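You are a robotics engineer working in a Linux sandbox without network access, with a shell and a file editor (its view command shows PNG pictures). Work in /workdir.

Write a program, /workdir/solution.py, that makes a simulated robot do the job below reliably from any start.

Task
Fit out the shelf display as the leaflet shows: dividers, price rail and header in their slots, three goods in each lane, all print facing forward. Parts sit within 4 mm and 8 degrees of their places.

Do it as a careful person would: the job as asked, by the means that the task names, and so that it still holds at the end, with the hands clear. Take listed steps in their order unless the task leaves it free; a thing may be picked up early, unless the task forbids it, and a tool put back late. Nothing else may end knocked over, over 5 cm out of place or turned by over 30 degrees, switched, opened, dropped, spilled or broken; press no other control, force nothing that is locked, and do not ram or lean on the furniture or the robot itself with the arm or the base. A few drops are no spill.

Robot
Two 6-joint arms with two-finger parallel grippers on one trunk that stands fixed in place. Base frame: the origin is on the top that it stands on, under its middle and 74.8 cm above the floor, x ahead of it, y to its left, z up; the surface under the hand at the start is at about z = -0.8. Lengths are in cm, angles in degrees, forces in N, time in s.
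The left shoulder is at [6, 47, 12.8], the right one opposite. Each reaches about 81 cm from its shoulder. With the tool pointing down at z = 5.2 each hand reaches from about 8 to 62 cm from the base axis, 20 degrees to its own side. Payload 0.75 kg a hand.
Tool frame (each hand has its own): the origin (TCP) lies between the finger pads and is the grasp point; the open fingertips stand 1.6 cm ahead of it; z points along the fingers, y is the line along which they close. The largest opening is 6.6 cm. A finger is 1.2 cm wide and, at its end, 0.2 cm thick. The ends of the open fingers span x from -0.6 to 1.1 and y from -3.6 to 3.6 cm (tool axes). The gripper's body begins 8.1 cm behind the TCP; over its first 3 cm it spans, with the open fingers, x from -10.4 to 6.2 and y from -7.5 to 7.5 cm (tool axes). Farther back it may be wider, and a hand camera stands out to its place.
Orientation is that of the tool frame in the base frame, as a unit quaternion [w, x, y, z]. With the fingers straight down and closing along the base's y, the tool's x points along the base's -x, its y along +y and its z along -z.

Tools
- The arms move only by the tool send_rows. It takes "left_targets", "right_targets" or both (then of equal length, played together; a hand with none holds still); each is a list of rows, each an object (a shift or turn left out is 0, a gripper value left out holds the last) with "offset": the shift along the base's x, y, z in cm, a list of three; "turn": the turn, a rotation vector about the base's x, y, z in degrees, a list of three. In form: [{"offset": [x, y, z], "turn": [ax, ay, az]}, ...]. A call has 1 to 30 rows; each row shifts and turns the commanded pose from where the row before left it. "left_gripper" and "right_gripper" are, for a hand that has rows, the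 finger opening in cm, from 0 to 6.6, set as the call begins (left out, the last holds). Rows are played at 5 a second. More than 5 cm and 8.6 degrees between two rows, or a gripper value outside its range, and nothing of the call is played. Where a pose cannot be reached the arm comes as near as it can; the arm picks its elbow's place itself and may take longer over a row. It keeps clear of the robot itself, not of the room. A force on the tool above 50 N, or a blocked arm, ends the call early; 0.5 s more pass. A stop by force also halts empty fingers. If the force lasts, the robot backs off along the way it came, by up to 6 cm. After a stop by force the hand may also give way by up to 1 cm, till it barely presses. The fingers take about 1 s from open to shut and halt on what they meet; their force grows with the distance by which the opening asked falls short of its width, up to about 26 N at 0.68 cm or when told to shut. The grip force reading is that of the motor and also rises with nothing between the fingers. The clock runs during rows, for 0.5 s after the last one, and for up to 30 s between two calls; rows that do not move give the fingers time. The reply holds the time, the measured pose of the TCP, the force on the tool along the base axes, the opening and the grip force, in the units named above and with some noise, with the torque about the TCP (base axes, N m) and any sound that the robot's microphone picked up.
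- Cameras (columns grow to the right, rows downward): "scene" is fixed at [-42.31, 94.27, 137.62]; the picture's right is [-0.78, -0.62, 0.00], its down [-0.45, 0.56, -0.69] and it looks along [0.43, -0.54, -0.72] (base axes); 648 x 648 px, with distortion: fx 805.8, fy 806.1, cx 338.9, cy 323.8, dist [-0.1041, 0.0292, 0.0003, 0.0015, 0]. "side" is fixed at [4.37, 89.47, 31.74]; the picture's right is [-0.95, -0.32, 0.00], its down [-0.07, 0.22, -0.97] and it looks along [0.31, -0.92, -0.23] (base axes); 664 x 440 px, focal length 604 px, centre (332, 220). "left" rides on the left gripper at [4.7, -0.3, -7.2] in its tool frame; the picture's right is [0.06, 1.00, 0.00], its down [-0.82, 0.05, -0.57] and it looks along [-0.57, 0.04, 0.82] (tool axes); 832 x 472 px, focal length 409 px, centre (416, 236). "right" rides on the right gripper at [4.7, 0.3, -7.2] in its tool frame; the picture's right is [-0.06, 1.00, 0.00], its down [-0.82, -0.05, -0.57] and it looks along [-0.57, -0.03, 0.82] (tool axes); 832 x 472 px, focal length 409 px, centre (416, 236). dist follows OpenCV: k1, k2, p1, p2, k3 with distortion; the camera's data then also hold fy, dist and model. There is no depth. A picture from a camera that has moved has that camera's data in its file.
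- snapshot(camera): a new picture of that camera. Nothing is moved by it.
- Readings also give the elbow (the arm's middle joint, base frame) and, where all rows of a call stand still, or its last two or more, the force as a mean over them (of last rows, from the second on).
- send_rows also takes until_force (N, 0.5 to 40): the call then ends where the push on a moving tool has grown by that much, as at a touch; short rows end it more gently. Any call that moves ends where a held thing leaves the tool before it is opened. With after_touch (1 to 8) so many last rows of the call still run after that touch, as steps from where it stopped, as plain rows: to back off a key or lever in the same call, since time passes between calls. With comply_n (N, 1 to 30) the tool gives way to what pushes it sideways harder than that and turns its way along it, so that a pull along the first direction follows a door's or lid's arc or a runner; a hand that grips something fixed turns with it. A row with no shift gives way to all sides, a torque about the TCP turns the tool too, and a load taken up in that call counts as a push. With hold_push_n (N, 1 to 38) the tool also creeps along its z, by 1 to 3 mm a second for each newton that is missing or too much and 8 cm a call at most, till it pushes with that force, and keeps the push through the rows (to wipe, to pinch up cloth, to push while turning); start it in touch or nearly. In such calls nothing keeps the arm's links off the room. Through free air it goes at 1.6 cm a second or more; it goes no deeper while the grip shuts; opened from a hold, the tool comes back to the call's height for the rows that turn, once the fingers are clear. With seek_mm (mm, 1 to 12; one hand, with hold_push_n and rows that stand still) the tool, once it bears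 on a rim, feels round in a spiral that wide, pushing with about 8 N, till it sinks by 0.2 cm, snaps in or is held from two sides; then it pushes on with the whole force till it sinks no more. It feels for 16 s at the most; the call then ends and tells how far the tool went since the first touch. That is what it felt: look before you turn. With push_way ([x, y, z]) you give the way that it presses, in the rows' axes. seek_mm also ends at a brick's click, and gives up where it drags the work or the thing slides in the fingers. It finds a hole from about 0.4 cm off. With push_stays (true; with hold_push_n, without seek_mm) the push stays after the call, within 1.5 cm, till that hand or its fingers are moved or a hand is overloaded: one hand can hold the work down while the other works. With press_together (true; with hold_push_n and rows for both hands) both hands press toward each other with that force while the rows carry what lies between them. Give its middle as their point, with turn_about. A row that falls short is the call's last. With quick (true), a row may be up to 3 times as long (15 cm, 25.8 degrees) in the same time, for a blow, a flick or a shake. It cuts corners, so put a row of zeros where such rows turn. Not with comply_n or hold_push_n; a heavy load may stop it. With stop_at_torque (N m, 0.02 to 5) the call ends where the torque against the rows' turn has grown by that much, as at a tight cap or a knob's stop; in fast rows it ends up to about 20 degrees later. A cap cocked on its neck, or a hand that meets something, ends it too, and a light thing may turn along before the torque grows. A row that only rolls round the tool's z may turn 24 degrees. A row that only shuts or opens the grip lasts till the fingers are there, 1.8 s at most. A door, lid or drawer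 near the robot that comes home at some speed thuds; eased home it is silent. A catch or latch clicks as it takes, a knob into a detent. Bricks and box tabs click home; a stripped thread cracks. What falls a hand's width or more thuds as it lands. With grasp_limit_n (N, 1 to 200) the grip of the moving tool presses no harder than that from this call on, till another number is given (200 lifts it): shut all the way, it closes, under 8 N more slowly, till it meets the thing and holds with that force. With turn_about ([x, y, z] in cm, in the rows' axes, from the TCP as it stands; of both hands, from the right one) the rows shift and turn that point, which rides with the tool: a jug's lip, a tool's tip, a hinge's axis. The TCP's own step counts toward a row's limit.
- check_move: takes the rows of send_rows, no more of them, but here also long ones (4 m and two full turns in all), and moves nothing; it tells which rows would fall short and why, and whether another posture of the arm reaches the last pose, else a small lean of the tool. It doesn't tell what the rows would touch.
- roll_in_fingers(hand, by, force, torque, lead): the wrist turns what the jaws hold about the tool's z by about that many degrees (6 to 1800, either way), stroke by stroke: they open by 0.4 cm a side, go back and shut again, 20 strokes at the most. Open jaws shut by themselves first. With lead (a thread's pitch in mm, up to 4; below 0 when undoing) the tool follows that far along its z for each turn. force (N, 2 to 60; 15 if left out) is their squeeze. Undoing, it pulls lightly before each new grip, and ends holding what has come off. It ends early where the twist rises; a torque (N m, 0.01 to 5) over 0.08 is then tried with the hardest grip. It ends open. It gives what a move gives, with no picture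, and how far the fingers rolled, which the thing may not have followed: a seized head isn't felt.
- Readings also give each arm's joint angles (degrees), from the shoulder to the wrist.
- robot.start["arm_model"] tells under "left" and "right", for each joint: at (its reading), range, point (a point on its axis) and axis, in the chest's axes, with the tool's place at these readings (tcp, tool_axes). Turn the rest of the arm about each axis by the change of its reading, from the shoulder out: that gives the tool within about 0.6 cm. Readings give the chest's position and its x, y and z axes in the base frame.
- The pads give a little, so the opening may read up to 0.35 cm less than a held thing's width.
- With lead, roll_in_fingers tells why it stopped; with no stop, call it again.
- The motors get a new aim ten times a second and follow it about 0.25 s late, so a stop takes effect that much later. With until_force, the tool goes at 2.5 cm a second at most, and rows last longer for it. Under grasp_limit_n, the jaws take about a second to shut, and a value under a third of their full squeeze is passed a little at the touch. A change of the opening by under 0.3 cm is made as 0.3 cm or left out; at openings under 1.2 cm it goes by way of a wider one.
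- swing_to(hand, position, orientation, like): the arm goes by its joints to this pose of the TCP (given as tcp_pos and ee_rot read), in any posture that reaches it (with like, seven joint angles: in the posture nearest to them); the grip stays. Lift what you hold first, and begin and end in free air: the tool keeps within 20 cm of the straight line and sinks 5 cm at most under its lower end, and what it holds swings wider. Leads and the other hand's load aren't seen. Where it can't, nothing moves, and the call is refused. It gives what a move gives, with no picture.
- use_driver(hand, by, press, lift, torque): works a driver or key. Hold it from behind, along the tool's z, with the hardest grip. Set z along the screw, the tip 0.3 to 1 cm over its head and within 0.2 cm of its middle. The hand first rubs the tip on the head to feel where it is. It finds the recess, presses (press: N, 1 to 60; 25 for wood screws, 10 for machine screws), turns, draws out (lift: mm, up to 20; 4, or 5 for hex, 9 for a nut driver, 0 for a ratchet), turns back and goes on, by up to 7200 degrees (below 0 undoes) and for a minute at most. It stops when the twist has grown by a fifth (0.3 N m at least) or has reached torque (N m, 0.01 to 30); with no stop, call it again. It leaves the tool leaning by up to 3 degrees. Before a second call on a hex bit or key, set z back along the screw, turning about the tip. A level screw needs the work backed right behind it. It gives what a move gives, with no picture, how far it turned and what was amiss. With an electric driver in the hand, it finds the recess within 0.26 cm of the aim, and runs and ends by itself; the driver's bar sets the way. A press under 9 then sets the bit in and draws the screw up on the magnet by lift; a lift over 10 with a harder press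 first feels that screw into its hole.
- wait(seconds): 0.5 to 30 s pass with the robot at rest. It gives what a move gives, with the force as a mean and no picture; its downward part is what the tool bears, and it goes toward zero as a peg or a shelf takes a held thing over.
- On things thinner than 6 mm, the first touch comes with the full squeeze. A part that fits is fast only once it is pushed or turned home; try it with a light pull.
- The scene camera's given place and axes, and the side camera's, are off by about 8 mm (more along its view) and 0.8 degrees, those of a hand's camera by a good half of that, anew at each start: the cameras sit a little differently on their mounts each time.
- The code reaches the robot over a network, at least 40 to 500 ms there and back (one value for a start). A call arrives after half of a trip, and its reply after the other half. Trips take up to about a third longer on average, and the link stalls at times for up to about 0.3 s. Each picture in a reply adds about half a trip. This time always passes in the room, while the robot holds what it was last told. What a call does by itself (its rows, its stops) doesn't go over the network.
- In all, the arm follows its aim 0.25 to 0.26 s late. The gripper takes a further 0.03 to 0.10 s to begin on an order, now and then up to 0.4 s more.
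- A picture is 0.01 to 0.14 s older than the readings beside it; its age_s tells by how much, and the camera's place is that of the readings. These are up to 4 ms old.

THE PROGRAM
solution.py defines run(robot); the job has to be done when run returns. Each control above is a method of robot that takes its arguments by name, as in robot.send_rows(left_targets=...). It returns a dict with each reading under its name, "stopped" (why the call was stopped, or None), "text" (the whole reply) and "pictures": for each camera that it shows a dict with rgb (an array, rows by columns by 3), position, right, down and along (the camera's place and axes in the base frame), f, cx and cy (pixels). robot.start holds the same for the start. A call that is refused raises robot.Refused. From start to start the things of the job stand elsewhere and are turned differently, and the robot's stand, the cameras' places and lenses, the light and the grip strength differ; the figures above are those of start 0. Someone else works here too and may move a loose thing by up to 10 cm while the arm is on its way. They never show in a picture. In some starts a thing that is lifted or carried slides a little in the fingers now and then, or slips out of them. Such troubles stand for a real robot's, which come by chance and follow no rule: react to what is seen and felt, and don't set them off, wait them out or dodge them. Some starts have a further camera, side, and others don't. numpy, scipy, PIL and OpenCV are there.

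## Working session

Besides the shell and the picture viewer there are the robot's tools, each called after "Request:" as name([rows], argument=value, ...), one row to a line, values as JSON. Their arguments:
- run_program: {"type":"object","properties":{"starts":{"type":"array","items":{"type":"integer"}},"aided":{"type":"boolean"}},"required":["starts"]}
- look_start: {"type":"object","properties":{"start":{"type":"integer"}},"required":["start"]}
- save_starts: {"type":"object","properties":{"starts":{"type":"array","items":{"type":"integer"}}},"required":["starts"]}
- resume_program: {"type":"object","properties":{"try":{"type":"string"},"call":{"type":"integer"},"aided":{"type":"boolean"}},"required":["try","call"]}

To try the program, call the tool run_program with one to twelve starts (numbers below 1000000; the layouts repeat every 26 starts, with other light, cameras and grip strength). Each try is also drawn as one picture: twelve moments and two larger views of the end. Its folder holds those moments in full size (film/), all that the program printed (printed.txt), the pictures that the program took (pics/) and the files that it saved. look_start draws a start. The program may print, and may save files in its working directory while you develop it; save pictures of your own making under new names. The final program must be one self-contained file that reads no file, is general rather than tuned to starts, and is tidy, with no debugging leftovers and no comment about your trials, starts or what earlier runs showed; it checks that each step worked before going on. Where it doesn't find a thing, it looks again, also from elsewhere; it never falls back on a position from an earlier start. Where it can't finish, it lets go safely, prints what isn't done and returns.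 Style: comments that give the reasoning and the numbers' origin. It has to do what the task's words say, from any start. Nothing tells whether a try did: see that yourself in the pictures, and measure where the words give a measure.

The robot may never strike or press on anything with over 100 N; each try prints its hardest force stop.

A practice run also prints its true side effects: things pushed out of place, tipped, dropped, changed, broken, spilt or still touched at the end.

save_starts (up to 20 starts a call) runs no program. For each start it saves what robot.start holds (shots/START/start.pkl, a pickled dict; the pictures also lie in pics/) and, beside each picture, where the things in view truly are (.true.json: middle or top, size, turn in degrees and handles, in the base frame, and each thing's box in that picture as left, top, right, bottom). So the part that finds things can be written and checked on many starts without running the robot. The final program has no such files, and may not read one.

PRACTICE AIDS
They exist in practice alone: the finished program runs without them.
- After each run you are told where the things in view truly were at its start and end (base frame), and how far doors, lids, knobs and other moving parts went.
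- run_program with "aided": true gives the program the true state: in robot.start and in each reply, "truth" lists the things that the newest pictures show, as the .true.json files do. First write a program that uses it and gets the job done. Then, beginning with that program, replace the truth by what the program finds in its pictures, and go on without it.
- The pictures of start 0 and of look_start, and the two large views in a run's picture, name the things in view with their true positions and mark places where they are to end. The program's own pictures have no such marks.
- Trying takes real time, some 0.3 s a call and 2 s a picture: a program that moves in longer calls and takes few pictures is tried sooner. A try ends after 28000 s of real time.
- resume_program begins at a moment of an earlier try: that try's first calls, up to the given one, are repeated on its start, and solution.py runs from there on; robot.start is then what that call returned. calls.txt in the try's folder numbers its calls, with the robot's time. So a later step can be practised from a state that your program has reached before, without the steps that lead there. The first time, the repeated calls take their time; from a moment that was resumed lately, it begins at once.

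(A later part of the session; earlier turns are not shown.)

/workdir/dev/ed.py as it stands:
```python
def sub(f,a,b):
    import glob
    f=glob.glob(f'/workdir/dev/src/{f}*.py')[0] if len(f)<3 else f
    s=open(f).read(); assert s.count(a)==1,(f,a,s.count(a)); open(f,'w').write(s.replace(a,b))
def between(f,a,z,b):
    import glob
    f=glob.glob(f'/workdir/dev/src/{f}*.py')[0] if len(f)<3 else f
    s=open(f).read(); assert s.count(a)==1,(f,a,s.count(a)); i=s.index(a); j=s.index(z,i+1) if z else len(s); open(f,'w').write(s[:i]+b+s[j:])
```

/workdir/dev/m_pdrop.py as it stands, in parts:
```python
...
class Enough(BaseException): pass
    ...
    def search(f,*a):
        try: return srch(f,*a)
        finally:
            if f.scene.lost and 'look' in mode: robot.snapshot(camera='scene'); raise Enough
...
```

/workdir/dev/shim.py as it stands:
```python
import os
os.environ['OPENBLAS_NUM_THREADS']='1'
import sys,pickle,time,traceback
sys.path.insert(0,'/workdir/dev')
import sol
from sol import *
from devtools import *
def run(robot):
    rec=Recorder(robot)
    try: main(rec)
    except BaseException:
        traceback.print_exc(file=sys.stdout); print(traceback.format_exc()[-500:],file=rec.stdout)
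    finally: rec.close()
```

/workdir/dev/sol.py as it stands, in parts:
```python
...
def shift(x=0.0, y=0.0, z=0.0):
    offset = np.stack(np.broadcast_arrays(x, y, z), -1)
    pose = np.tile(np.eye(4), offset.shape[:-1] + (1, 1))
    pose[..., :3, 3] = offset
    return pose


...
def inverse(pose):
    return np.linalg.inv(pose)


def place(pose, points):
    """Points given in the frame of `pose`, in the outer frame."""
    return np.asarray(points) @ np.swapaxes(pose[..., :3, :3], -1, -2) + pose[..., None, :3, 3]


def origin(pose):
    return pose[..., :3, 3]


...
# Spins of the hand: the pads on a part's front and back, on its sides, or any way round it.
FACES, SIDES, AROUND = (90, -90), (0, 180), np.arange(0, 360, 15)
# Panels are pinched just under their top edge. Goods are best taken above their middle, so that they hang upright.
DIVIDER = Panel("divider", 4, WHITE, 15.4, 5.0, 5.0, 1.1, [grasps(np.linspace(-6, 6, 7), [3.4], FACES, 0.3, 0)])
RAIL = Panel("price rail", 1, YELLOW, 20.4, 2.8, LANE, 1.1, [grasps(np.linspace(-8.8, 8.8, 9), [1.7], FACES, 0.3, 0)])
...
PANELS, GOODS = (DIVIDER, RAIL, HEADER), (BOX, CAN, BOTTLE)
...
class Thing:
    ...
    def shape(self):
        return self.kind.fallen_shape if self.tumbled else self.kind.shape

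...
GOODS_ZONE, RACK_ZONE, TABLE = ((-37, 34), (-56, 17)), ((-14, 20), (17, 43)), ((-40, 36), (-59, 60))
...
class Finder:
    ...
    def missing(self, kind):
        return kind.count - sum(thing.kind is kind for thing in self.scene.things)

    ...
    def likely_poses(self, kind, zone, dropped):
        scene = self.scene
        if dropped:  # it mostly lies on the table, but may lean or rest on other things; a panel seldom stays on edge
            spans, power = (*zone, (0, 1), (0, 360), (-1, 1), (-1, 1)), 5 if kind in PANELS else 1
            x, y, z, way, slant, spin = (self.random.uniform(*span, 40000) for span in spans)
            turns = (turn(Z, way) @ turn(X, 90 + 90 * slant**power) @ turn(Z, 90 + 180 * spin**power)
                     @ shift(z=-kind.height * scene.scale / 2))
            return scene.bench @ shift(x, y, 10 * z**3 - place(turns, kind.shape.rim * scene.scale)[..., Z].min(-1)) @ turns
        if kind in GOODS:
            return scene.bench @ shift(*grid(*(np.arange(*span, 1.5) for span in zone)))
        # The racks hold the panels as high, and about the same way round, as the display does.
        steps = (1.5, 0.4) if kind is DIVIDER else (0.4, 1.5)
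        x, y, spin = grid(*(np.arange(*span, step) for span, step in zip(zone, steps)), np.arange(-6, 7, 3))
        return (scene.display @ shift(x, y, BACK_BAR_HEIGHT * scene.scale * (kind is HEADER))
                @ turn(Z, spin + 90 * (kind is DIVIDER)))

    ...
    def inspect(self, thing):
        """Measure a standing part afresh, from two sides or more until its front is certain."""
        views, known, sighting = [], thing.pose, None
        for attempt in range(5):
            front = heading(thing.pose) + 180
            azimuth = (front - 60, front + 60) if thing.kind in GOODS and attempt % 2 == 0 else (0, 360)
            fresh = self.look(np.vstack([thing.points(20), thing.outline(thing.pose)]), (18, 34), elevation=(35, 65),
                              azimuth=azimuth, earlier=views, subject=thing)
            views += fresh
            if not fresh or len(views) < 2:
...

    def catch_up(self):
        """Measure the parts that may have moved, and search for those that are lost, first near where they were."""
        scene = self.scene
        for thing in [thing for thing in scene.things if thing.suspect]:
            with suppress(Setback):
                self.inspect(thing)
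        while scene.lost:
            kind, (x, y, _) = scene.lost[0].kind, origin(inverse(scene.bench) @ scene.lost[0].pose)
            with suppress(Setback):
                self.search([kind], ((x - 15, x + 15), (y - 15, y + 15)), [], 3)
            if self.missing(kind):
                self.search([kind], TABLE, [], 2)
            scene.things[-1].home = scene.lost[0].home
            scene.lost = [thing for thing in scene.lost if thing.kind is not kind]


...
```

```bash
cd /workdir/dev; cat m_pdrop.py; cat m_drop.py; cat m_all.py; cat pd.sh; cat jd.py; cat build.py
```

```text
import re as _re
exec(open('/workdir/dev/m_all.py').read().replace('def main(','def main0('))
class Enough(BaseException): pass
def main(robot):
    num=int(_re.findall(r'start(\d+)',os.getcwd())[0]); rng=np.random.default_rng(num); send=Arm.send; st={'n':0}; which=(0,1,2,3,4,4)[num%6]
    mode=open('/workdir/dev/pdrop.txt').read().split()
    if 'header' in mode: which=14
    def send2(arm,aims,gap=None,**o):
        if arm.load is not None and arm.load.kind in PANELS and len(aims)>8 and gap is None and not st['n'] and len(JOB[0].done)>=which and 'nodrop' not in mode:
            d=origin(aims[-1])-origin(aims[0])
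            if rng.uniform()<(norm(d[:2])+.4*abs(d[2]))/55 or d[2]<-5 and norm(d[:2])<2:
                k=rng.integers(2,len(aims)-4); st['n']+=1; st['at']=len(JOB[0].done)
                send(arm,aims[:k]); send(arm,aims[k:k+2],2.0); print('DROP',robot.n,show(arm.load),show(inverse(JOB[0].scene.bench)@arm.load.pose))
                send(arm,[arm.aim],0); raise Setback('dev drop')
        send(arm,aims,gap,**o)
    Arm.send=send2
    JOB=[]; nxt=Job.next_step; srch=Finder.search
    def nxt2(j):
        JOB[:]=[j]
        if j.scene.lost: save(j,f'ck{robot.n}.pkl'); print('LOST',robot.n); st.setdefault('at',len(j.done))
        if 'short' in mode and len(j.done)>st.get('at',99): print('RECOVERED',robot.n,file=robot.stdout); raise Enough
        return nxt(j)
    def search(f,*a):
        try: return srch(f,*a)
        finally:
            if f.scene.lost and 'look' in mode: robot.snapshot(camera='scene'); raise Enough
    Job.next_step=nxt2; Finder.search=search
    if 'short' in mode: sol.ROUNDS=14
    try: main0(robot)
    except Enough: pass
import re as _re
exec(open('/workdir/dev/m_all.py').read().replace('def main(','def main0('))
def main(robot):
    rng=np.random.default_rng(int(_re.findall(r'start(\d+)',os.getcwd())[0])+int(robot.start['t'])); send=Arm.send; st={'n':0}
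    def send2(arm,aims,gap=None,**o):
        if arm.load is not None and arm.load.kind in GOODS and len(aims)>8 and gap is None and not arm.load.fallen and st['n']<3 and robot.start['t']<1:
            d=origin(aims[-1])-origin(aims[0])
            if rng.uniform()<(norm(d[:2])+(.6 if d[2]<0 else .15)*abs(d[2]))/75:
                k=rng.integers(2,len(aims)-4); st['n']+=1
                send(arm,aims[:k]); send(arm,aims[k:k+2],6.6); print('DROP',robot.n,show(arm.load),show(inverse(JOB[0].scene.bench)@arm.load.pose))
                send(arm,[arm.aim],0); raise Setback('dev drop')
        send(arm,aims,gap,**o)
    Arm.send=send2
    JOB=[]; init=Job.__init__
    def init2(j,r): init(j,r); JOB.append(j)
    Job.__init__=init2
    main0(robot)
def main(robot):
    adv=Job.advance; rec=Worker.recover
    def advance(job,step):
        save(job,f'ck{robot.n}.pkl'); print('CK',robot.n,show(step),'t',robot.t)
        adv(job,step)
        if step in job.done: print('OFF',step[0].name,difference(job.goal(step),job.done[step].pose))
    def recover(w):
        print('SETBACK',robot.n,sys.exc_info()[1]); rec(w)
    Job.advance=advance; Worker.recover=recover
    Thing.placed=False; trace(sol)
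    if robot.start['t']>1:
        R=open('/workdir/dev/resume.txt').read().split()
        job=restore(f'/workdir/runs/{R[0]}/ck{R[1]}.pkl',robot); job.scene.arms[0].link.reading=robot.start; robot.n=int(R[1])
        Job.__new__=lambda c,*a:job; Job.__init__=lambda *a:None; Finder.survey=lambda f:None
    sol.run(robot)
for d in /workdir/runs/$1*; do echo == $(basename $d); sed -n '/^DROP/,$p' $d/out.txt | grep -E "SETBACK|Stopped|Error| (pick|hand_over|insert|set_down) " | grep -v "dev drop" | sed -E 's/ -> None.*//; s/ +/ /g; s/(hand_over|insert|set_down) .*/\1/; s/\[(left|right),<[^>]*>,/\1 w/' | cut -c1-110 | head -${2:-14} | tr '\n' ';'; echo; done
"""jd.py PREFIX: judge runs by the truth in their logs (aided), list setbacks"""
from rp import *
import collections
for d in sorted(glob.glob(f'/workdir/runs/{sys.argv[1]}_*'),key=lambda d:int(d.split('start')[-1].split('_')[0])):
    if not os.path.exists(d+'/log.pkl'): print(d,'no log'); continue
    R=Run(os.path.basename(d)); out=open(d+'/out.txt').read(); s=''
    if R.cks and 'fitted out' in out and R.log[max(R.log)][2].get('truth') is not None:
        j=R.job(9999); S=j.scene; P=[];Q=[];A=[];K=[]
        for st in STEPS:
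            g=j.goal(st); c=place(g,[[0,0,(st[0].bottom+st[0].height)/2*S.scale]])[0]
            for n in sorted(R.log,reverse=True):
                T=[t for t in R.truth(n,st[0].name) if norm(c-t['centre'])<2.2]
                if T: break
            P.append(c);Q.append(T[0]['centre']);A.append(max(abs(wrap(T[0]['yaw']+90-heading(g))),T[0]['tilt'])); K.append(st[0])
        P=np.array(P);Q=np.array(Q); pan=np.array([k in PANELS for k in K])
        G=motion(least_squares(lambda x:((place(motion(x),P)-Q)*np.where(pan[:,None],1,[0,0,1])).ravel(),np.zeros(6),loss='cauchy',f_scale=.07).x)
        E=norm(place(G,P)-Q,axis=1); k=np.argsort(-E)[:3]
        s='worst '+' '.join(f'{K[i].name[:3]}{i}:{E[i]:.2f}' for i in k) + str(((Q-place(G,P))[k[0]]@S.display[:3,:3]).round(2))+f' ang {max(A):.0f}({K[int(np.argmax(A))].name[:3]})'
    notes=collections.Counter(); first={}
    for n,(name,a,r) in R.log.items():
        for l in r['text'].split('\n'):
            if l and not re.match(r'(t:|left_|right_|chest|.*joints allow|taken|hardest|stops so|heard: .*click)',l):
                k=re.sub(r'.*\(row \d+: |; short.*|; the comm.*|stopped in row \d+','',l)[:80]; notes[k]+=1; first.setdefault(k,n)
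    sb=collections.defaultdict(list)
    for n,w in re.findall(r'^SETBACK (\d+) (.{0,60})',out,re.M): sb[w].append(int(n))
    print('==',os.path.basename(d),'DONE' if 'fitted out' in out else 'CRASH' if 'Traceback' in out else 'FAIL',s,re.findall(r'^calls \d+',out,re.M))
    for w,n in sb.items(): print('    SB',w,n[:4],len(n) if len(n)>4 else '')
    for w,n in notes.items(): print('    note',first[w],w,n)
"""build.py [dev-main]: concatenates src into dev/builds/bNNN.py and writes solution.py"""
import sys,glob,os,hashlib
src=''.join(open(f).read() for f in sorted(glob.glob('/workdir/dev/src/*.py')))
open('/workdir/dev/sol.py','w').write(src)
if len(sys.argv)>1:
    if sys.argv[1]=='-': sys.exit()
    open('/workdir/solution.py','w').write(open('/workdir/dev/shim.py').read()+open(sys.argv[1]).read())
else: open('/workdir/solution.py','w').write(src)
print(src.count('\n'),'lines')
```

```bash
cd /workdir/dev; cat src/g_scene.py; sed -n 140,265p src/f_things.py; cat resume.txt pdrop.txt
```

```text
# ---------------------------------------------------------------------------
# What is known of the room. The bench's frame is the display's, let down onto the table.
# ---------------------------------------------------------------------------

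# Where to search, as x and y ranges on the bench: goods stand to the right and in front, racks to the left.
GOODS_ZONE, RACK_ZONE, TABLE = ((-37, 34), (-56, 17)), ((-14, 20), (17, 43)), ((-40, 36), (-59, 60))
LEAFLET_LEAN = 28.0  # that of its stand


class Scene:
    def __init__(self, arms):
        self.arms, self.things, self.lost = arms, [], []
        self.display, self.scale = shift(34, -3, 1.2), 1.0  # only where to look first: between the arms
        base = np.eye(4)
        # The trunk and the arms' feet. Like the room's sizes, theirs were measured in pictures and rounded outward.
        self.robot = [Solid.spanning(base, (-5.5, 5.5), (-5.5, 5.5), (0, 12), 5.0),
                      Solid.spanning(base, (-30, 3), (-6, 6), (12, 90), 2.0)]
        for arm in arms:
            foot = shift(*arm.shoulder[:2])
            self.robot += [Solid.spanning(foot, (-20, 9.5), (-9.5, 9.5), (0, 10), 9.0),
                           Solid.spanning(foot, (-21, 10.5), (-10.5, 10.5), (-1, 1.2))]
        # Until the display is found, the arms stay above and inside of anything the bench may hold.
        self.bounds = [Solid.spanning(base, (27, 70), (-40, 45), (-5, 21.5)),
                       Solid.spanning(base, (-10, 70), (-38, 38), (-5, 15.5)),
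                       Solid.spanning(base, (51, 90), (-45, 30), (-5, 29)),
                       Solid.spanning(base, (62, 90), (-90, 90), (-5, 90)),
                       Solid.spanning(base, (-40, 20), (-70, -53), (31, 90))]
        self.unexplored, self.fittings, self.goods_layer = [], [], []

    @property
    def bench(self):
        return self.display @ shift(z=-BASE_THICKNESS * self.scale)

    def furnish(self):
        """Lay out the room around the display; the base is screwed to the middle of the table."""
        display, bench, scale = self.display, self.bench, self.scale
        deep, wide = np.multiply(BASE_HALF, scale)
        self.bounds = [Solid.spanning(bench, *TABLE, (-5, 0)),
                       Solid.spanning(bench, (36, 60), (-90, 90), (0, 90)),        # back wall
                       Solid.spanning(bench, (-60, 60), (-90, -59), (0, 90)),      # right wall
                       Solid.spanning(bench, (-90, -18), (-70, -52), (31, 90)),    # the sign on it
                       Solid.spanning(bench, (-20, 60), (60, 99), (0, 40))]        # someone else's work, to the left
        self.goods_layer = [Solid.spanning(bench, *GOODS_ZONE, (0, BOTTLE.height * scale))]
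        # Until they are found, the arms keep out of wherever the goods, the racks, the header and the leaflet may be.
        self.unexplored = [*self.goods_layer,
                           Solid.spanning(bench, (-16, 16), (15, 42), (0, 8)),
                           Solid.spanning(bench, (9, 15), (16, 42), (0, 21 * scale)),
                           Solid.spanning(bench @ shift(11.5) @ turn(Y, LEAFLET_LEAN), (0, 12), (-31, 28), (0, 33))]
        # The base and its back bar: a hair lower than they are, so as not to hide the foot of what stands on them.
        bar = np.multiply([(7.8, 9.4), (-9, 9), (0, BACK_BAR_HEIGHT - 0.1)], scale)
        self.fittings = [Solid.spanning(display, (-deep, deep), (-wide, wide), (-2, -0.1)),
                         Solid.spanning(display, *bar)]

    def other(self, arm):
        return self.arms[1 - self.arms.index(arm)]

    def holder(self, thing):
        return next((arm for arm in self.arms if arm.load is thing), None)

    def lose(self, thing):
        """Note that the thing has to be searched for. If it has fallen, it may have struck others around.

        The dividers are left out: they sit deep between the goods, and at worst lean as far as their slots allow.
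        """
        self.things.remove(thing)
        self.lost.append(thing)
        for other in self.things:
            near = norm((origin(other.pose) - origin(thing.pose))[:2]) < 12  # about a good's length
            other.suspect |= near and other.kind is not DIVIDER

    def parts(self, *left_out):
        return [solid for thing in self.things if thing not in left_out for solid in thing.solids()]

    def screens(self, *left_out):
        """What can be in the way of a look, the arms apart."""
        return self.robot + self.fittings + self.parts(*left_out)

    def obstacles(self, *left_out):
        return self.bounds + self.unexplored + self.screens(*left_out)

    def around(self, arm):
        """All that the arm has to keep clear of."""
        return self.obstacles(arm.load) + self.other(arm).solids()
HEADER = Panel("header", 1, RED, 20.4, 17.0, LANE, 3.0, [grasps(np.linspace(-6, 6, 7), [15.2], FACES, 0.3, 0)],
               header_cover)
BOX_CORNERS = ((2.3, -2.6), (2.3, 2.6), (-2.3, 2.6), (-2.3, -2.6))
BOX = Kind("box", 3, Shape(BLUE, [[(x, y, z) for x, y in BOX_CORNERS] for z in (0, 10)], box_cover),
           [(0, 10, 2.3, 2.6, 0)],
           [grasps([0], [7.3], SIDES, 5.2, 0), grasps([0], [7.3], FACES, 4.6, 0),
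            grasps([0], [5, 8.5], SIDES, 5.2, 0.7), grasps([0], [5, 8.5], FACES, 4.6, 0.7)])
CAN_PROFILE = ((2.4, 0.03), (2.38, 0.27), (2.34, 4.3), (2.34, 10.1), (2.4, 11.7), (2.4, 11.97))
CAN = Kind("can", 3, Shape(ORANGE, [oval(radius, radius, z, CAN_LABEL) for radius, z in CAN_PROFILE], can_cover),
           [(0, 12, 2.4, 2.4, 2.4)], [grasps([0], [9.7], AROUND, 4.8, 0), grasps([0], [6, 10.6], AROUND, 4.8, 0.7)])
CAN.shape.pierce(origin(turn(Z, np.arange(30, 360, 60)) @ shift(0.9, 0, 11.97)), 0.15)  # they show how it is turned
BOTTLE = Kind("bottle", 3, Shape(GREEN, [oval(2.23, 2.43, z, BOTTLE_LABEL, 3) for z in (0.2, 3.2, 7.65, 8.7)]
                                 + [oval(1.33, 1.33, z, BOTTLE_LABEL) for z in (11.45, 13.35)], bottle_cover),
              [(0, 9.2, 2.25, 2.45, 1.5), (9.2, 10.8, 1.9, 2.0, 1.6), (10.8, 14.2, 1.33, 1.33, 1.33)],
              [grasps([0], [7.4], SIDES, 4.9, 0), grasps([0], [7.4], FACES, 4.5, 0),
               grasps([0], [12.5], AROUND, 2.65, 3),  # by the cap, where there is no room beside it
               grasps([0], [5], SIDES, 4.9, 0.7), grasps([0], [5], FACES, 4.5, 0.7)])
PANELS, GOODS = (DIVIDER, RAIL, HEADER), (BOX, CAN, BOTTLE)


def likely_steps(sizes, frame=shift()):
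    """How far a pose may be off, as six rows of a shift and a turn, in the axes of a frame on the part."""
    axes = frame[:3, :3].T
    return np.diag(sizes) @ np.block([[axes, 0 * axes], [np.radians(np.cross(origin(frame), axes)), axes]])


# What a part rests on leaves it few ways to be off, and that steadies each fit.
STANDING = likely_steps([1.5, 1.5, 0.15, 0.05, 0.05, 15])
SLOTTED = likely_steps([1, 1, 0.2, 0.2, 1, 5])
MEASURED = likely_steps([0.3, 0.3, 0.05, 0.05, 0.1, 1])


def squared(hold, grasp):
    """The hold, mended so that the part lies flat on the pads and midway between them, as it did in `grasp`."""
    tipped = np.degrees(np.cross(hold[:3, :3] @ grasp[:3, Y], [0, 1, 0]))
    hold = shift(*PAD) @ motion(np.r_[0, 0, 0, tipped]) @ shift(*-PAD) @ hold
    return shift(y=origin(inverse(grasp))[Y] - origin(hold)[Y]) @ hold


HOVER = 0.4  # over a lying panel's middle plane: half its thickness, and what its height may be misjudged by

# How well a part's edges and colours fit the pictures, how much worse its colours would fit
# if it faced another way, and the verdict.
Sighting = namedtuple("Sighting", "edges colour lead found")


class Thing:
    def __init__(self, kind, pose, scale, tumbled=False):
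        self.kind, self.pose, self.scale = kind, pose, scale
        self.home = pose  # where it last stood
        self.sure = False  # whether it has been seen so well that its front is certain
        self.placed = False  # whether it has been seen right in its place, where the next row will hide its print
        self.tumbled = tumbled  # whether it has fallen, so that it may be the other way up than it seems
        self.suspect = False  # whether it may have moved since it was last measured

    @property
    def fallen(self):
        return lean(self.pose) > 5 if self.kind in GOODS else self.tumbled

    @property
    def shape(self):
        return self.kind.fallen_shape if self.tumbled else self.kind.shape

    @property
    def least_agreement(self):
        # A part's edges agree by 0.45 and more, those of other things in its place by 0.3 at most.
        # With its lit top turned away, a good lacks its clearest edges.
        return 0.24 if self.kind in GOODS and lean(self.pose) > 60 else 0.33

    @property
    def middle(self):
        """From the thing's foot to its middle."""
        return shift(z=self.shape.points[:, Z].mean() * self.scale)

    @property
    def flips(self):
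        """The thing as it is, and end for end."""
        return self.middle @ turn(X, [0, 180]) @ inverse(self.middle)

    def solids(self, pose=None):
        pose = self.pose if pose is None else pose
        return [Solid.spanning(pose, (-a, a), (-b, b), (low, high), rounding)
                for low, high, a, b, rounding in self.kind.blocks * self.scale]

    def balls(self, pose):
        return np.vstack([solid.balls() for solid in self.solids(pose)])

    def grasps(self, standing=True):
        """The ways to take the thing: the tool's pose in its frame, the width between the pads and a cost.

        With `standing`, these are only the ways by which a good can be stood on its foot.
        """
        y, z, spin, tilt, width, cost = self.kind.grasps.T
        poses = shift(0, y * self.scale, z * self.scale) @ turn(Z, spin) @ turn(Y, 180 - tilt) @ shift(*-PAD)
        centres, radii = hand_balls(poses, width)
        usable = ((centres[..., Z] - radii).min(-1) > 0.5) | (self.kind in PANELS or not standing)
        # The hand's body has to pass the thing's far end. The balls around it stand out by half a cm.
        room = room_among(self.solids(shift()), centres[:, radii > 0], radii[radii > 0])
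        usable &= room > (0 if self.kind in PANELS else -0.5)
        if self.kind in PANELS or not self.fallen:
            ways = list(zip(poses[usable], width[usable] * self.scale, cost[usable]))
            return ways + self.rim_grasps() if self.fallen else ways
        # A lying good may have to be taken above its middle, where the fingertips can't get down beside it.
        # The farther from its centre of weight it is taken, the likelier it swings down.
        body, lying = self.kind.blocks[0, 1], 60 < lean(self.pose) < 120
        foot_up = shift(z=body * self.scale) @ turn(X, 180)
        ends = [(shift(), z, usable), (foot_up, body - z, usable & (z < body) & (not standing))]
        return [(end @ poses[k] @ shift(*(self.pose @ end @ poses[k])[Z, :3] * [up, 0, up]), width[k] * self.scale,
                 2 * up + ((height[k] - 5.5) / 2)**2)
                for up in (0, 0.5, 1.3 if self.kind is BOX else 0.7)[:3 if lying else 1]
                for end, height, chosen in ends for k in np.flatnonzero(chosen)]

    def rim_grasps(self):
        """The ways to take a panel by its rim, from either face, with the fingertips still just over it."""
        return [(shift(0, y * self.scale, z * self.scale) @ turn(X, roll + spin) @ turn(Y, face + tilt)
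                 @ shift(*-TIP) @ shift(z=-HOVER), width * self.scale, cost + (tilt / 15)**2)
                for y, z, roll, width, cost in self.kind.rim_grasps
                for spin, face, tilt in itertools.product(SIDES, FACES, (-15, 0, 15))]

    def points(self, count=40, pose=None):
        return place(self.pose if pose is None else pose, self.shape.points[:count] * self.scale)

    def outline(self, pose):
        """A few dozen points along the thing's edges."""
        return place(pose, self.kind.shape.rim * self.scale)

046_start5 879
short header nodrop
```

```bash
cd /workdir/dev; cat src/j_plan.py; sed -n 1,40p src/a_geom.py
```

```text
# ---------------------------------------------------------------------------
# Choosing grips. Where no one grip serves both for taking a part and for putting
# it in place, goods are set down and taken anew, and panels change hands in the air.
# ---------------------------------------------------------------------------

RISES = np.array([0, 4.5, 8, 12, 17.0])  # out of a slot, over a divider, and at last over all goods
BACK_OFF = 5.5  # takes the fingertips well clear of a panel
AJAR = 2.7  # how much wider than a grip the fingers count while a panel changes hands, with a cm to spare
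# Costs only rank the choices: a hand tilted by 50 degrees costs 1, and so do 3 mm of room or a metre's way.
RELAY_COST = 3.0  # as much as a hand tilted by 60 degrees at both ends

Grip = namedtuple("Grip", "arm grasp width cost")  # `grasp` is the tool's pose in the part's frame
Plan = namedtuple("Plan", "cost first station second", defaults=(np.inf, None, None, None))


def by_rim(thing, grip):
    return thing.kind in PANELS and grip.width > 1


def cheapest_first(costs):
    return np.argsort(costs)[:np.isfinite(costs).sum()]


def posture_costs(arm, tools, required, solids, gaps, strict=True):
    """What each column of tool poses costs the arm; infinite unless the first `required` poses can be had."""
    joints = arm.joints_for(tools, passes=1)
    reach = joint_room(joints)
    usable = np.flatnonzero((reach[:required] > 3 * strict).all(0))
    room = np.full(tools.shape[1], -1.0)
    if len(usable):
        room[usable] = arm.room(joints[:2, usable], solids, gaps[usable]).min(0) + 0.25 * (not strict)
    # Tilted with its camera on top, the hand still sees what it takes, so that way is the cheaper.
    tilt = (180 - lean(tools[0])) / np.where(tools[0, :, Z, X] > 0, 50, 28)
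    costs = tilt**2 + 0.3 / np.maximum(room, 0.05) + 4 / np.maximum(reach[0], 1) + 0.6 * (reach < 2).sum(0)
    return np.where(room > 0.05, costs, np.inf)


class Planner:
    def __init__(self, scene):
        self.scene, self.random = scene, np.random.default_rng(1)
        self.failures = []  # arms and tool poses that have led to a setback

    def costs(self, thing, grips, poses, in_air=False, strict=True):
        """What it costs to take or leave the thing with each grip, at one pose or at one for each."""
        scene, costs = self.scene, np.full(len(grips), np.inf)
        arms, grasps, widths, _ = map(np.array, zip(*grips))
        tools = poses @ grasps
        askew = np.abs(tools[:, Z, Y]) * (not in_air)  # beside a thing that rests, the pads had best be level
        for arm in scene.arms:
            own = (arms == arm) & (askew < 0.6)
            if own.any() and in_air:
                solids = [solid.grown(MARGIN) for solid in scene.obstacles(thing) + scene.goods_layer]
                way = tools[own] @ shift(z=-np.array([[0], [BACK_OFF]]))
                costs[own] = posture_costs(arm, way, 2, solids, widths[own] + 4)
            elif own.any():
                way, required = shift(z=RISES[:, None]) @ tools[own], 2 if thing.kind is HEADER else 3
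                costs[own] = posture_costs(arm, way, required, scene.obstacles(thing), widths[own] + 0.8, strict)
        for arm, tool in self.failures:
            costs += 1.5 * (arms == arm) * np.exp(-(stride(tools, tool) / 12)**2)
        return costs + 5 * askew

    def carrying(self, grips, starts, ends):
        """What it costs to carry the thing between these poses with each grip."""
        arms, grasps, _, _ = map(np.array, zip(*grips))
        costs = np.zeros(len(grips))
        for arm in set(arms):
            own = arms == arm
            costs[own] = travel(*(arm.joints_for((poses @ grasps)[own], passes=0) for poses in (starts, ends))) / 100
        return np.nan_to_num(costs**2, nan=np.inf)

    def grips(self, thing, pose, standing=True):
        """All grips on the thing, and what they cost with it at this pose."""
        every = [Grip(arm, *each) for each in thing.grasps(standing) for arm in self.scene.arms]
        return every, self.costs(thing, every, pose) + [grip.cost for grip in every]

    def first_grips(self, thing, standing=True):
        if holder := self.scene.holder(thing):
            return [holder.grip_used._replace(grasp=inverse(holder.hold))], np.zeros(1)
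        return self.grips(thing, thing.pose, standing)

    def plan(self, thing, goal):
        """The best way to get the thing to `goal`, from where it rests or as it is held."""
        if thing.kind in GOODS and room_among(self.scene.parts(thing), thing.points(200, goal), 0) < -0.5:
            return Plan()
        plan = self.cheapest(thing, goal)
        if np.isfinite(plan.cost) or not thing.fallen:
            return plan
        return self.lay_over(thing, goal) if thing.kind in GOODS else self.pass_on(thing)

    def pass_on(self, panel):
        """A way to get one end of a fallen panel into the other hand, which can then give it back by its top."""
        firsts, taking = self.first_grips(panel)
        taker = self.scene.other(firsts[taking.argmin()].arm)
        seconds = [grip for each in panel.grasps() if not by_rim(panel, grip := Grip(taker, *each))]
        onward = np.array([5 * RELAY_COST - abs(origin(grip.grasp)[Y]) for grip in seconds])
        return self.relay(panel, None, firsts, taking, seconds, onward)

    def lay_over(self, good, goal):
        """A way to lay a fallen good down in the open, so that it can be stood up from there."""
        firsts, taking = self.first_grips(good, standing=False)
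        if not np.isfinite(taking).any():
            return Plan()
        spots, costs = self.stations(good, 2000)
        chosen = self.random.choice(cheapest_first(taking), len(spots))
        firsts = [firsts[k] for k in chosen]
        # It comes to lie with the pads level, on one or the other of the two sides that they leave free.
        spins = np.array([np.degrees(np.arctan2(*grip.grasp[:2, Y])) for grip in firsts])
        depths = good.kind.blocks[0, 2:4] @ [np.cos(np.radians(spins))**2, np.sin(np.radians(spins))**2]
        stations = (spots @ shift(z=depths * good.scale) @ turn(Y, self.random.choice([-90, 90], len(spots)))
                    @ turn(Z, spins) @ inverse(good.middle))
        costs += (RELAY_COST + taking[chosen] + self.costs(good, firsts, stations)
                  + self.carrying(firsts, good.pose, stations))
        costs[room_among(self.scene.screens(good), good.outline(stations), 0) < MARGIN] = np.inf
        best, laid = Plan(), copy.copy(good)
        for k in cheapest_first(costs)[:8]:
            laid.pose = stations[k]
            onward = self.cheapest(laid, goal)
            if costs[k] + onward.cost < best.cost:
                best = Plan(costs[k] + onward.cost, firsts[k], stations[k], onward.first)
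        return best

    def cheapest(self, thing, goal):
        """The cheapest way with one grip, or with one change of grips."""
        # A panel goes into its slots best from an upright hand at its middle.
        care = 3 if thing.kind in PANELS else 1
        firsts, taking = self.first_grips(thing)
        every, leaving = self.grips(thing, goal)
        leaving *= care
        if self.scene.holder(thing):
            direct = care * (firsts[0].cost + self.costs(thing, firsts, goal, strict=False))
        else:
            direct = taking + leaving
        # A good that lies is first stood up in the open, as it may swivel in the fingers on the way.
        direct += np.inf if thing.fallen and lean(thing.pose) > 30 else self.carrying(firsts, thing.pose, goal)
        best = Plan(direct.min(), firsts[direct.argmin()])
        if best.cost > taking.min() + leaving.min() + RELAY_COST:
            best = min(best, self.relay(thing, goal, firsts, taking, every, leaving), key=lambda plan: plan.cost)
        return best

    def relay(self, thing, goal, firsts, taking, seconds, leaving):
        """The cheapest of many random ways to change from one of the first grips to one of the second."""
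        in_air, count = thing.kind in PANELS, 2500
        rows, columns = cheapest_first(taking)[:80], cheapest_first(leaving)[:80]
        firsts, seconds = [firsts[k] for k in rows], [seconds[k] for k in columns]
        pairs = taking[rows, None] + leaving[columns]
        if in_air:
            arms, grasps, widths, _ = map(np.array, zip(*seconds))
            balls = hand_balls(grasps, widths + AJAR)
            for row, first in zip(pairs, firsts):
                giver = hand_solids(first.grasp, first.width + AJAR)
                row[(arms == first.arm) | (room_among(giver, *balls) < 0.8)] = np.inf
        if not np.isfinite(pairs).any():
            return Plan()
        odds = np.exp((pairs.min() - pairs.ravel()) / 1.5)
        row, column = np.divmod(self.random.choice(pairs.size, count, p=odds / odds.sum()), len(seconds))
        stations, costs = self.stations(thing, count)
        costs += RELAY_COST + pairs[row, column]
        for grips, chosen, end in ((firsts, row, thing.pose), (seconds, column, goal)):
            if (alive := np.isfinite(costs)).any():
                some = [grips[k] for k in chosen[alive]]
                costs[alive] += (0.5 * self.costs(thing, some, stations[alive], in_air)
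                                 + (0 if end is None else self.carrying(some, stations[alive], end)))
        for k in cheapest_first(costs):
            plan = Plan(costs[k], firsts[row[k]], stations[k], seconds[column[k]])
            if not in_air or arms_apart(plan):
                return plan
        return Plan()

    def blocker(self, thing, goal, spares):
        """The good that has to get out of the thing's way first, or None. `spares` are also moved for mere ease."""
        scene, things, cost = self.scene, self.scene.things, self.plan(thing, goal).cost
        if cost < 3 * RELAY_COST:
            return None
        goods = [good for good in (spares if np.isfinite(cost) else things) if good.kind in GOODS and good is not thing]
        try:
            for good in sorted(goods, key=lambda good: min(apart(good.pose, thing.pose), apart(good.pose, goal)))[:6]:
                scene.things = [other for other in scene.things if other is not good]
                if self.plan(thing, goal).cost + 1.5 * RELAY_COST < cost:
                    return good
            return None
        finally:
            scene.things = things

    def siding(self, good, *places):
        """A free spot for the good, out of the way of work at these places."""
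        spots, costs = self.stations(good, 300)
        costs += sum(np.maximum(20 - apart(spots, each), 0) for each in places)
        return min(spots[np.argsort(costs)[:40:5]], key=lambda spot: self.plan(good, spot).cost)

    def stations(self, thing, count):
        """Random poses for changing grips, and their costs: free spots of the table, or the air over it."""
        scene, uniform = self.scene, self.random.uniform
        if thing.kind in PANELS:
            poses = (scene.bench @ shift(uniform(-18, 4, count), uniform(-22, 26, count), uniform(18, 30, count))
                     @ turn(Z, uniform(0, 360, count)) @ turn(X, uniform(-35, 35, count)))
            if thing.fallen:  # a hand on its rim is square to one on its faces, so they share the tilt
                poses = poses @ turn(Y, uniform(-70, 70, count))
            balls = thing.balls(np.eye(4))
            room = room_among(scene.obstacles(thing) + scene.goods_layer, place(poses, balls[:, :3]), balls[:, 3])
            return poses, np.where(room > MARGIN + 0.5, (lean(poses) / 40)**2, np.inf)
        spots = scene.bench @ shift(uniform(-30, 12, 4 * count), uniform(-40, 30, 4 * count))
        # A good's corners reach 3.5 cm from its axis, and the fingers 1.5 cm more.
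        room = room_among(scene.screens(thing), place(spots, [[0, 0, 1], [0, 0, 8], [0, 0, 15]]), 5)
        best = np.argsort(-room)[:count]
        poses = spots[best] @ turn(Z, uniform(0, 360, count))
        return poses, np.where(room[best] > 0, apart(poses, scene.bench) / 30 - room[best] / FAR + 1, np.inf)


def arms_apart(plan):
    """Whether the arms keep clear of each other while a panel changes hands."""
    giver, taker = plan.first.arm, plan.second.arm
    joints = [grip.arm.joints_for(plan.station @ grip.grasp @ shift(z=-np.array([0, BACK_OFF]))) for grip in plan[1::2]]
    gaps = plan.first.width + AJAR, plan.second.width + AJAR
    return all(taker.room(joints[1], giver.solids(posture, gaps[0]), gaps[1]).min() > 0.7 for posture in joints[0])
"""Fit out the shelf display: four dividers, the price rail, nine goods and the header, in the leaflet's order.

The slots leave half a millimetre of play, while the arms' readings are off by millimetres and
degrees. So the program first calibrates both arms against the slots of the display's base, and
then finds every part by fitting its shape to the hand cameras' pictures.

From there on it works in rounds of looking and acting. A round measures the part that the next
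step needs and takes it one stage on: it is picked up, changes grips, or is put in its place while
the other hand watches how it sits in the fingers. A step counts as done only when its part has
been measured in place after the hand has left it. Whatever goes amiss raises a Setback, and the
next round sets out from what is then seen and felt.

The file runs from the general to the particular: geometry, the arms, pictures, calibration,
the parts, the room, routes, finding, grips, handling, and last the job itself.
"""

import copy
import heapq
import itertools
from collections import Counter, namedtuple
from contextlib import suppress
from functools import cached_property

import cv2
import numpy as np
from scipy import ndimage
from scipy.optimize import least_squares
from scipy.spatial.transform import Rotation

# ---------------------------------------------------------------------------
# Poses are 4 x 4 matrices in cm, angles are in degrees. The helpers also take
# stacks of them, so that thousands of candidates can be weighed at once.
# ---------------------------------------------------------------------------

X, Y, Z = 0, 1, 2
norm = np.linalg.norm


def shift(x=0.0, y=0.0, z=0.0):
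    offset = np.stack(np.broadcast_arrays(x, y, z), -1)
```

```bash
cd /workdir/dev; cat > e40.py <<'EOF'
from ed import *
between('i','    def catch_up(self):',None,'''    def track_down(self, kinds):
        """Search for the lost parts of these kinds, first near where they were."""
        scene = self.scene
        while lost := next((thing for thing in scene.lost if thing.kind in kinds), None):
            x, y, _ = origin(inverse(scene.bench) @ lost.pose)
            with suppress(Setback):
                self.search([lost.kind], ((x - 15, x + 15), (y - 15, y + 15)), [], 3)
            if self.missing(lost.kind):
                self.search([lost.kind], TABLE, [], 2)
            scene.things[-1].home = lost.home
            scene.lost = [thing for thing in scene.lost if thing.kind is not lost.kind]

    def catch_up(self):
        """Measure the parts that may have moved, and find those that are lost."""
        self.track_down(PANELS)  # first, as one may hide the goods that it has fallen on
        for thing in [thing for thing in self.scene.things if thing.suspect]:
            with suppress(Setback):
                self.inspect(thing)
        self.track_down(PANELS + GOODS)
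''')
sub('i','''            return scene.bench @ shift(x, y, 10 * z**3 - place(turns, kind.shape.rim * scene.scale)[..., Z].min(-1)) @ turns
''','''            lowest = place(turns, kind.shape.rim * scene.scale)[..., Z].min(-1)
            return scene.bench @ shift(x, y, 10 * z**3 - lowest) @ turns
''')
sub('f','''HOVER = 0.4  # over a lying panel's middle plane: half its thickness, and what its height may be misjudged by

''','')
sub('f','''FACES, SIDES, AROUND = (90, -90), (0, 180), np.arange(0, 360, 15)
''','''FACES, SIDES, AROUND = (90, -90), (0, 180), np.arange(0, 360, 15)
HOVER = 0.4  # fingertips wait so far over a lying panel's middle: half its thickness, and the error in its height
''')
sub('i','"""Measure a standing part afresh,','"""Measure a part afresh where it rests,')
sub('j','''        """The cheapest of many random ways to change from one of the first grips to one of the second."""''',
'''        """The cheapest of many random ways to change from one of the first grips to one of the second.

        `taking` and `leaving` are what these grips cost; the way on to `goal` counts too, if there is one.
        """''')
EOF
PYTHONPATH=. python3 e40.py; echo "046_start13 751" > resume.txt; python3 build.py m_pdrop.py; awk 'length>120{print FILENAME": "FNR}' src/*.py; ls ../runs/046_start13/*.pkl | tr '\n' ' '; grep -n -E "^(DROP|LOST)" ../runs/046_start13/out.txt | cut -c1-200
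```

```text
2448 lines
../runs/046_start13/ck1009.pkl ../runs/046_start13/ck1163.pkl ../runs/046_start13/ck124.pkl ../runs/046_start13/ck1279.pkl ../runs/046_start13/ck1286.pkl ../runs/046_start13/ck129.pkl ../runs/046_start13/ck1301.pkl ../runs/046_start13/ck1324.pkl ../runs/046_start13/ck1332.pkl ../runs/046_start13/ck1376.pkl ../runs/046_start13/ck1412.pkl ../runs/046_start13/ck143.pkl ../runs/046_start13/ck1566.pkl ../runs/046_start13/ck164.pkl ../runs/046_start13/ck168.pkl ../runs/046_start13/ck1698.pkl ../runs/046_start13/ck182.pkl ../runs/046_start13/ck1844.pkl ../runs/046_start13/ck1874.pkl ../runs/046_start13/ck1884.pkl ../runs/046_start13/ck201.pkl ../runs/046_start13/ck206.pkl ../runs/046_start13/ck220.pkl ../runs/046_start13/ck239.pkl ../runs/046_start13/ck244.pkl ../runs/046_start13/ck262.pkl ../runs/046_start13/ck276.pkl ../runs/046_start13/ck319.pkl ../runs/046_start13/ck324.pkl ../runs/046_start13/ck337.pkl ../runs/046_start13/ck353.pkl ../runs/046_start13/ck358.pkl ../runs/046_start13/ck380.pkl ../runs/046_start13/ck394.pkl ../runs/046_start13/ck399.pkl ../runs/046_start13/ck419.pkl ../runs/046_start13/ck439.pkl ../runs/046_start13/ck444.pkl ../runs/046_start13/ck464.pkl ../runs/046_start13/ck482.pkl ../runs/046_start13/ck487.pkl ../runs/046_start13/ck505.pkl ../runs/046_start13/ck532.pkl ../runs/046_start13/ck554.pkl ../runs/046_start13/ck559.pkl ../runs/046_start13/ck575.pkl ../runs/046_start13/ck594.pkl ../runs/046_start13/ck599.pkl ../runs/046_start13/ck620.pkl ../runs/046_start13/ck635.pkl ../runs/046_start13/ck640.pkl ../runs/046_start13/ck654.pkl ../runs/046_start13/ck66.pkl ../runs/046_start13/ck677.pkl ../runs/046_start13/ck684.pkl ../runs/046_start13/ck702.pkl ../runs/046_start13/ck722.pkl ../runs/046_start13/ck729.pkl ../runs/046_start13/ck746.pkl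 ../runs/046_start13/ck751.pkl ../runs/046_start13/ck80.pkl ../runs/046_start13/ck844.pkl ../runs/046_start13/ck93.pkl ../runs/046_start13/ck953.pkl ../runs/046_start13/ck965.pkl ../runs/046_start13/log.pkl 1674:DROP 749 header<42.38 -0.24 12.93 h2.6 l0.5> <8.68 0.13 13.85 h-0.2 l0.5>
1683:LOST 751
3063:LOST 1163
3292:LOST 1279
4913:LOST 1566
5161:LOST 1698
```

Request:
resume_program(try="046_start13", call=751, aided=true)

```text
start 13: the program ran to its end; ended at 2091 s after 90 calls; force stops 0; side effects: none; picture: runs/048_start13/film.png
truly, at the start (base frame, cm): shelf divider middle [26.8, 33.3, 2.6], turned 2.0 degrees; shelf divider middle [27.0, 29.4, 2.6], turned 2.0 degrees; shelf divider middle [27.1, 25.6, 2.6], turned 2.0 degrees; shelf divider middle [27.3, 21.7, 2.6], turned 2.0 degrees; price rail middle [39.7, 28.0, 1.5], turned -88.0 degrees; header board middle [44.4, 28.2, 9.4], turned -88.0 degrees; dish soap bottle middle [21.8, -12.0, 6.0], turned -123.0 degrees; dish soap bottle middle [55.6, -32.2, 6.0], turned -6.0 degrees; dish soap bottle middle [25.6, -20.1, 6.0], turned 12.0 degrees; scouring powder can middle [30.4, -28.9, 4.9], turned 45.0 degrees; scouring powder can middle [6.4, -23.8, 4.9], turned 134.0 degrees; scouring powder can middle [45.1, -39.7, 4.9], turned -93.0 degrees; soap pad box middle [21.5, -32.5, 4.0], turned -141.0 degrees; soap pad box middle [22.1, -46.5, 4.0], turned -46.0 degrees; soap pad box middle [44.2, -48.2, 4.0], turned 57.0 degrees; leaflet middle [58.6, -3.6, 12.6], turned -90.0 degrees
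truly, at the end (base frame, cm): shelf divider middle [33.4, 8.4, 2.6], turned 2.0 degrees; shelf divider middle [33.7, 2.0, 2.6], turned 2.0 degrees; shelf divider middle [34.0, -4.4, 2.6], turned 2.0 degrees; shelf divider middle [34.3, -10.8, 2.6], turned 2.0 degrees; price rail middle [26.0, -1.6, 1.5], turned -88.0 degrees; header board middle [42.0, -0.8, 9.4], turned -88.0 degrees; dish soap bottle middle [38.5, 5.3, 7.5], turned -89.0 degrees; dish soap bottle middle [33.5, 5.2, 7.5], turned -89.0 degrees; dish soap bottle middle [28.6, 5.0, 7.5], turned -89.0 degrees; scouring powder can middle [33.9, -1.2, 6.5], turned -88.0 degrees; scouring powder can middle [28.9, -1.5, 6.5], turned -88.0 degrees; scouring powder can middle [38.9, -1.0, 6.5], turned -88.0 degrees; soap pad box middle [34.2, -7.5, 5.5], turned -87.0 degrees; soap pad box middle [29.2, -7.8, 5.5], turned -88.0 degrees; soap pad box middle [39.2, -7.3, 5.5], turned -88.0 degrees; leaflet middle [58.6, -3.6, 12.6], turned -90.0 degrees
RECOVERED 841
```

```bash
cd /workdir/dev; cp -r src src_v048; python3 build.py m_drop.py
```

```text
2448 lines
```

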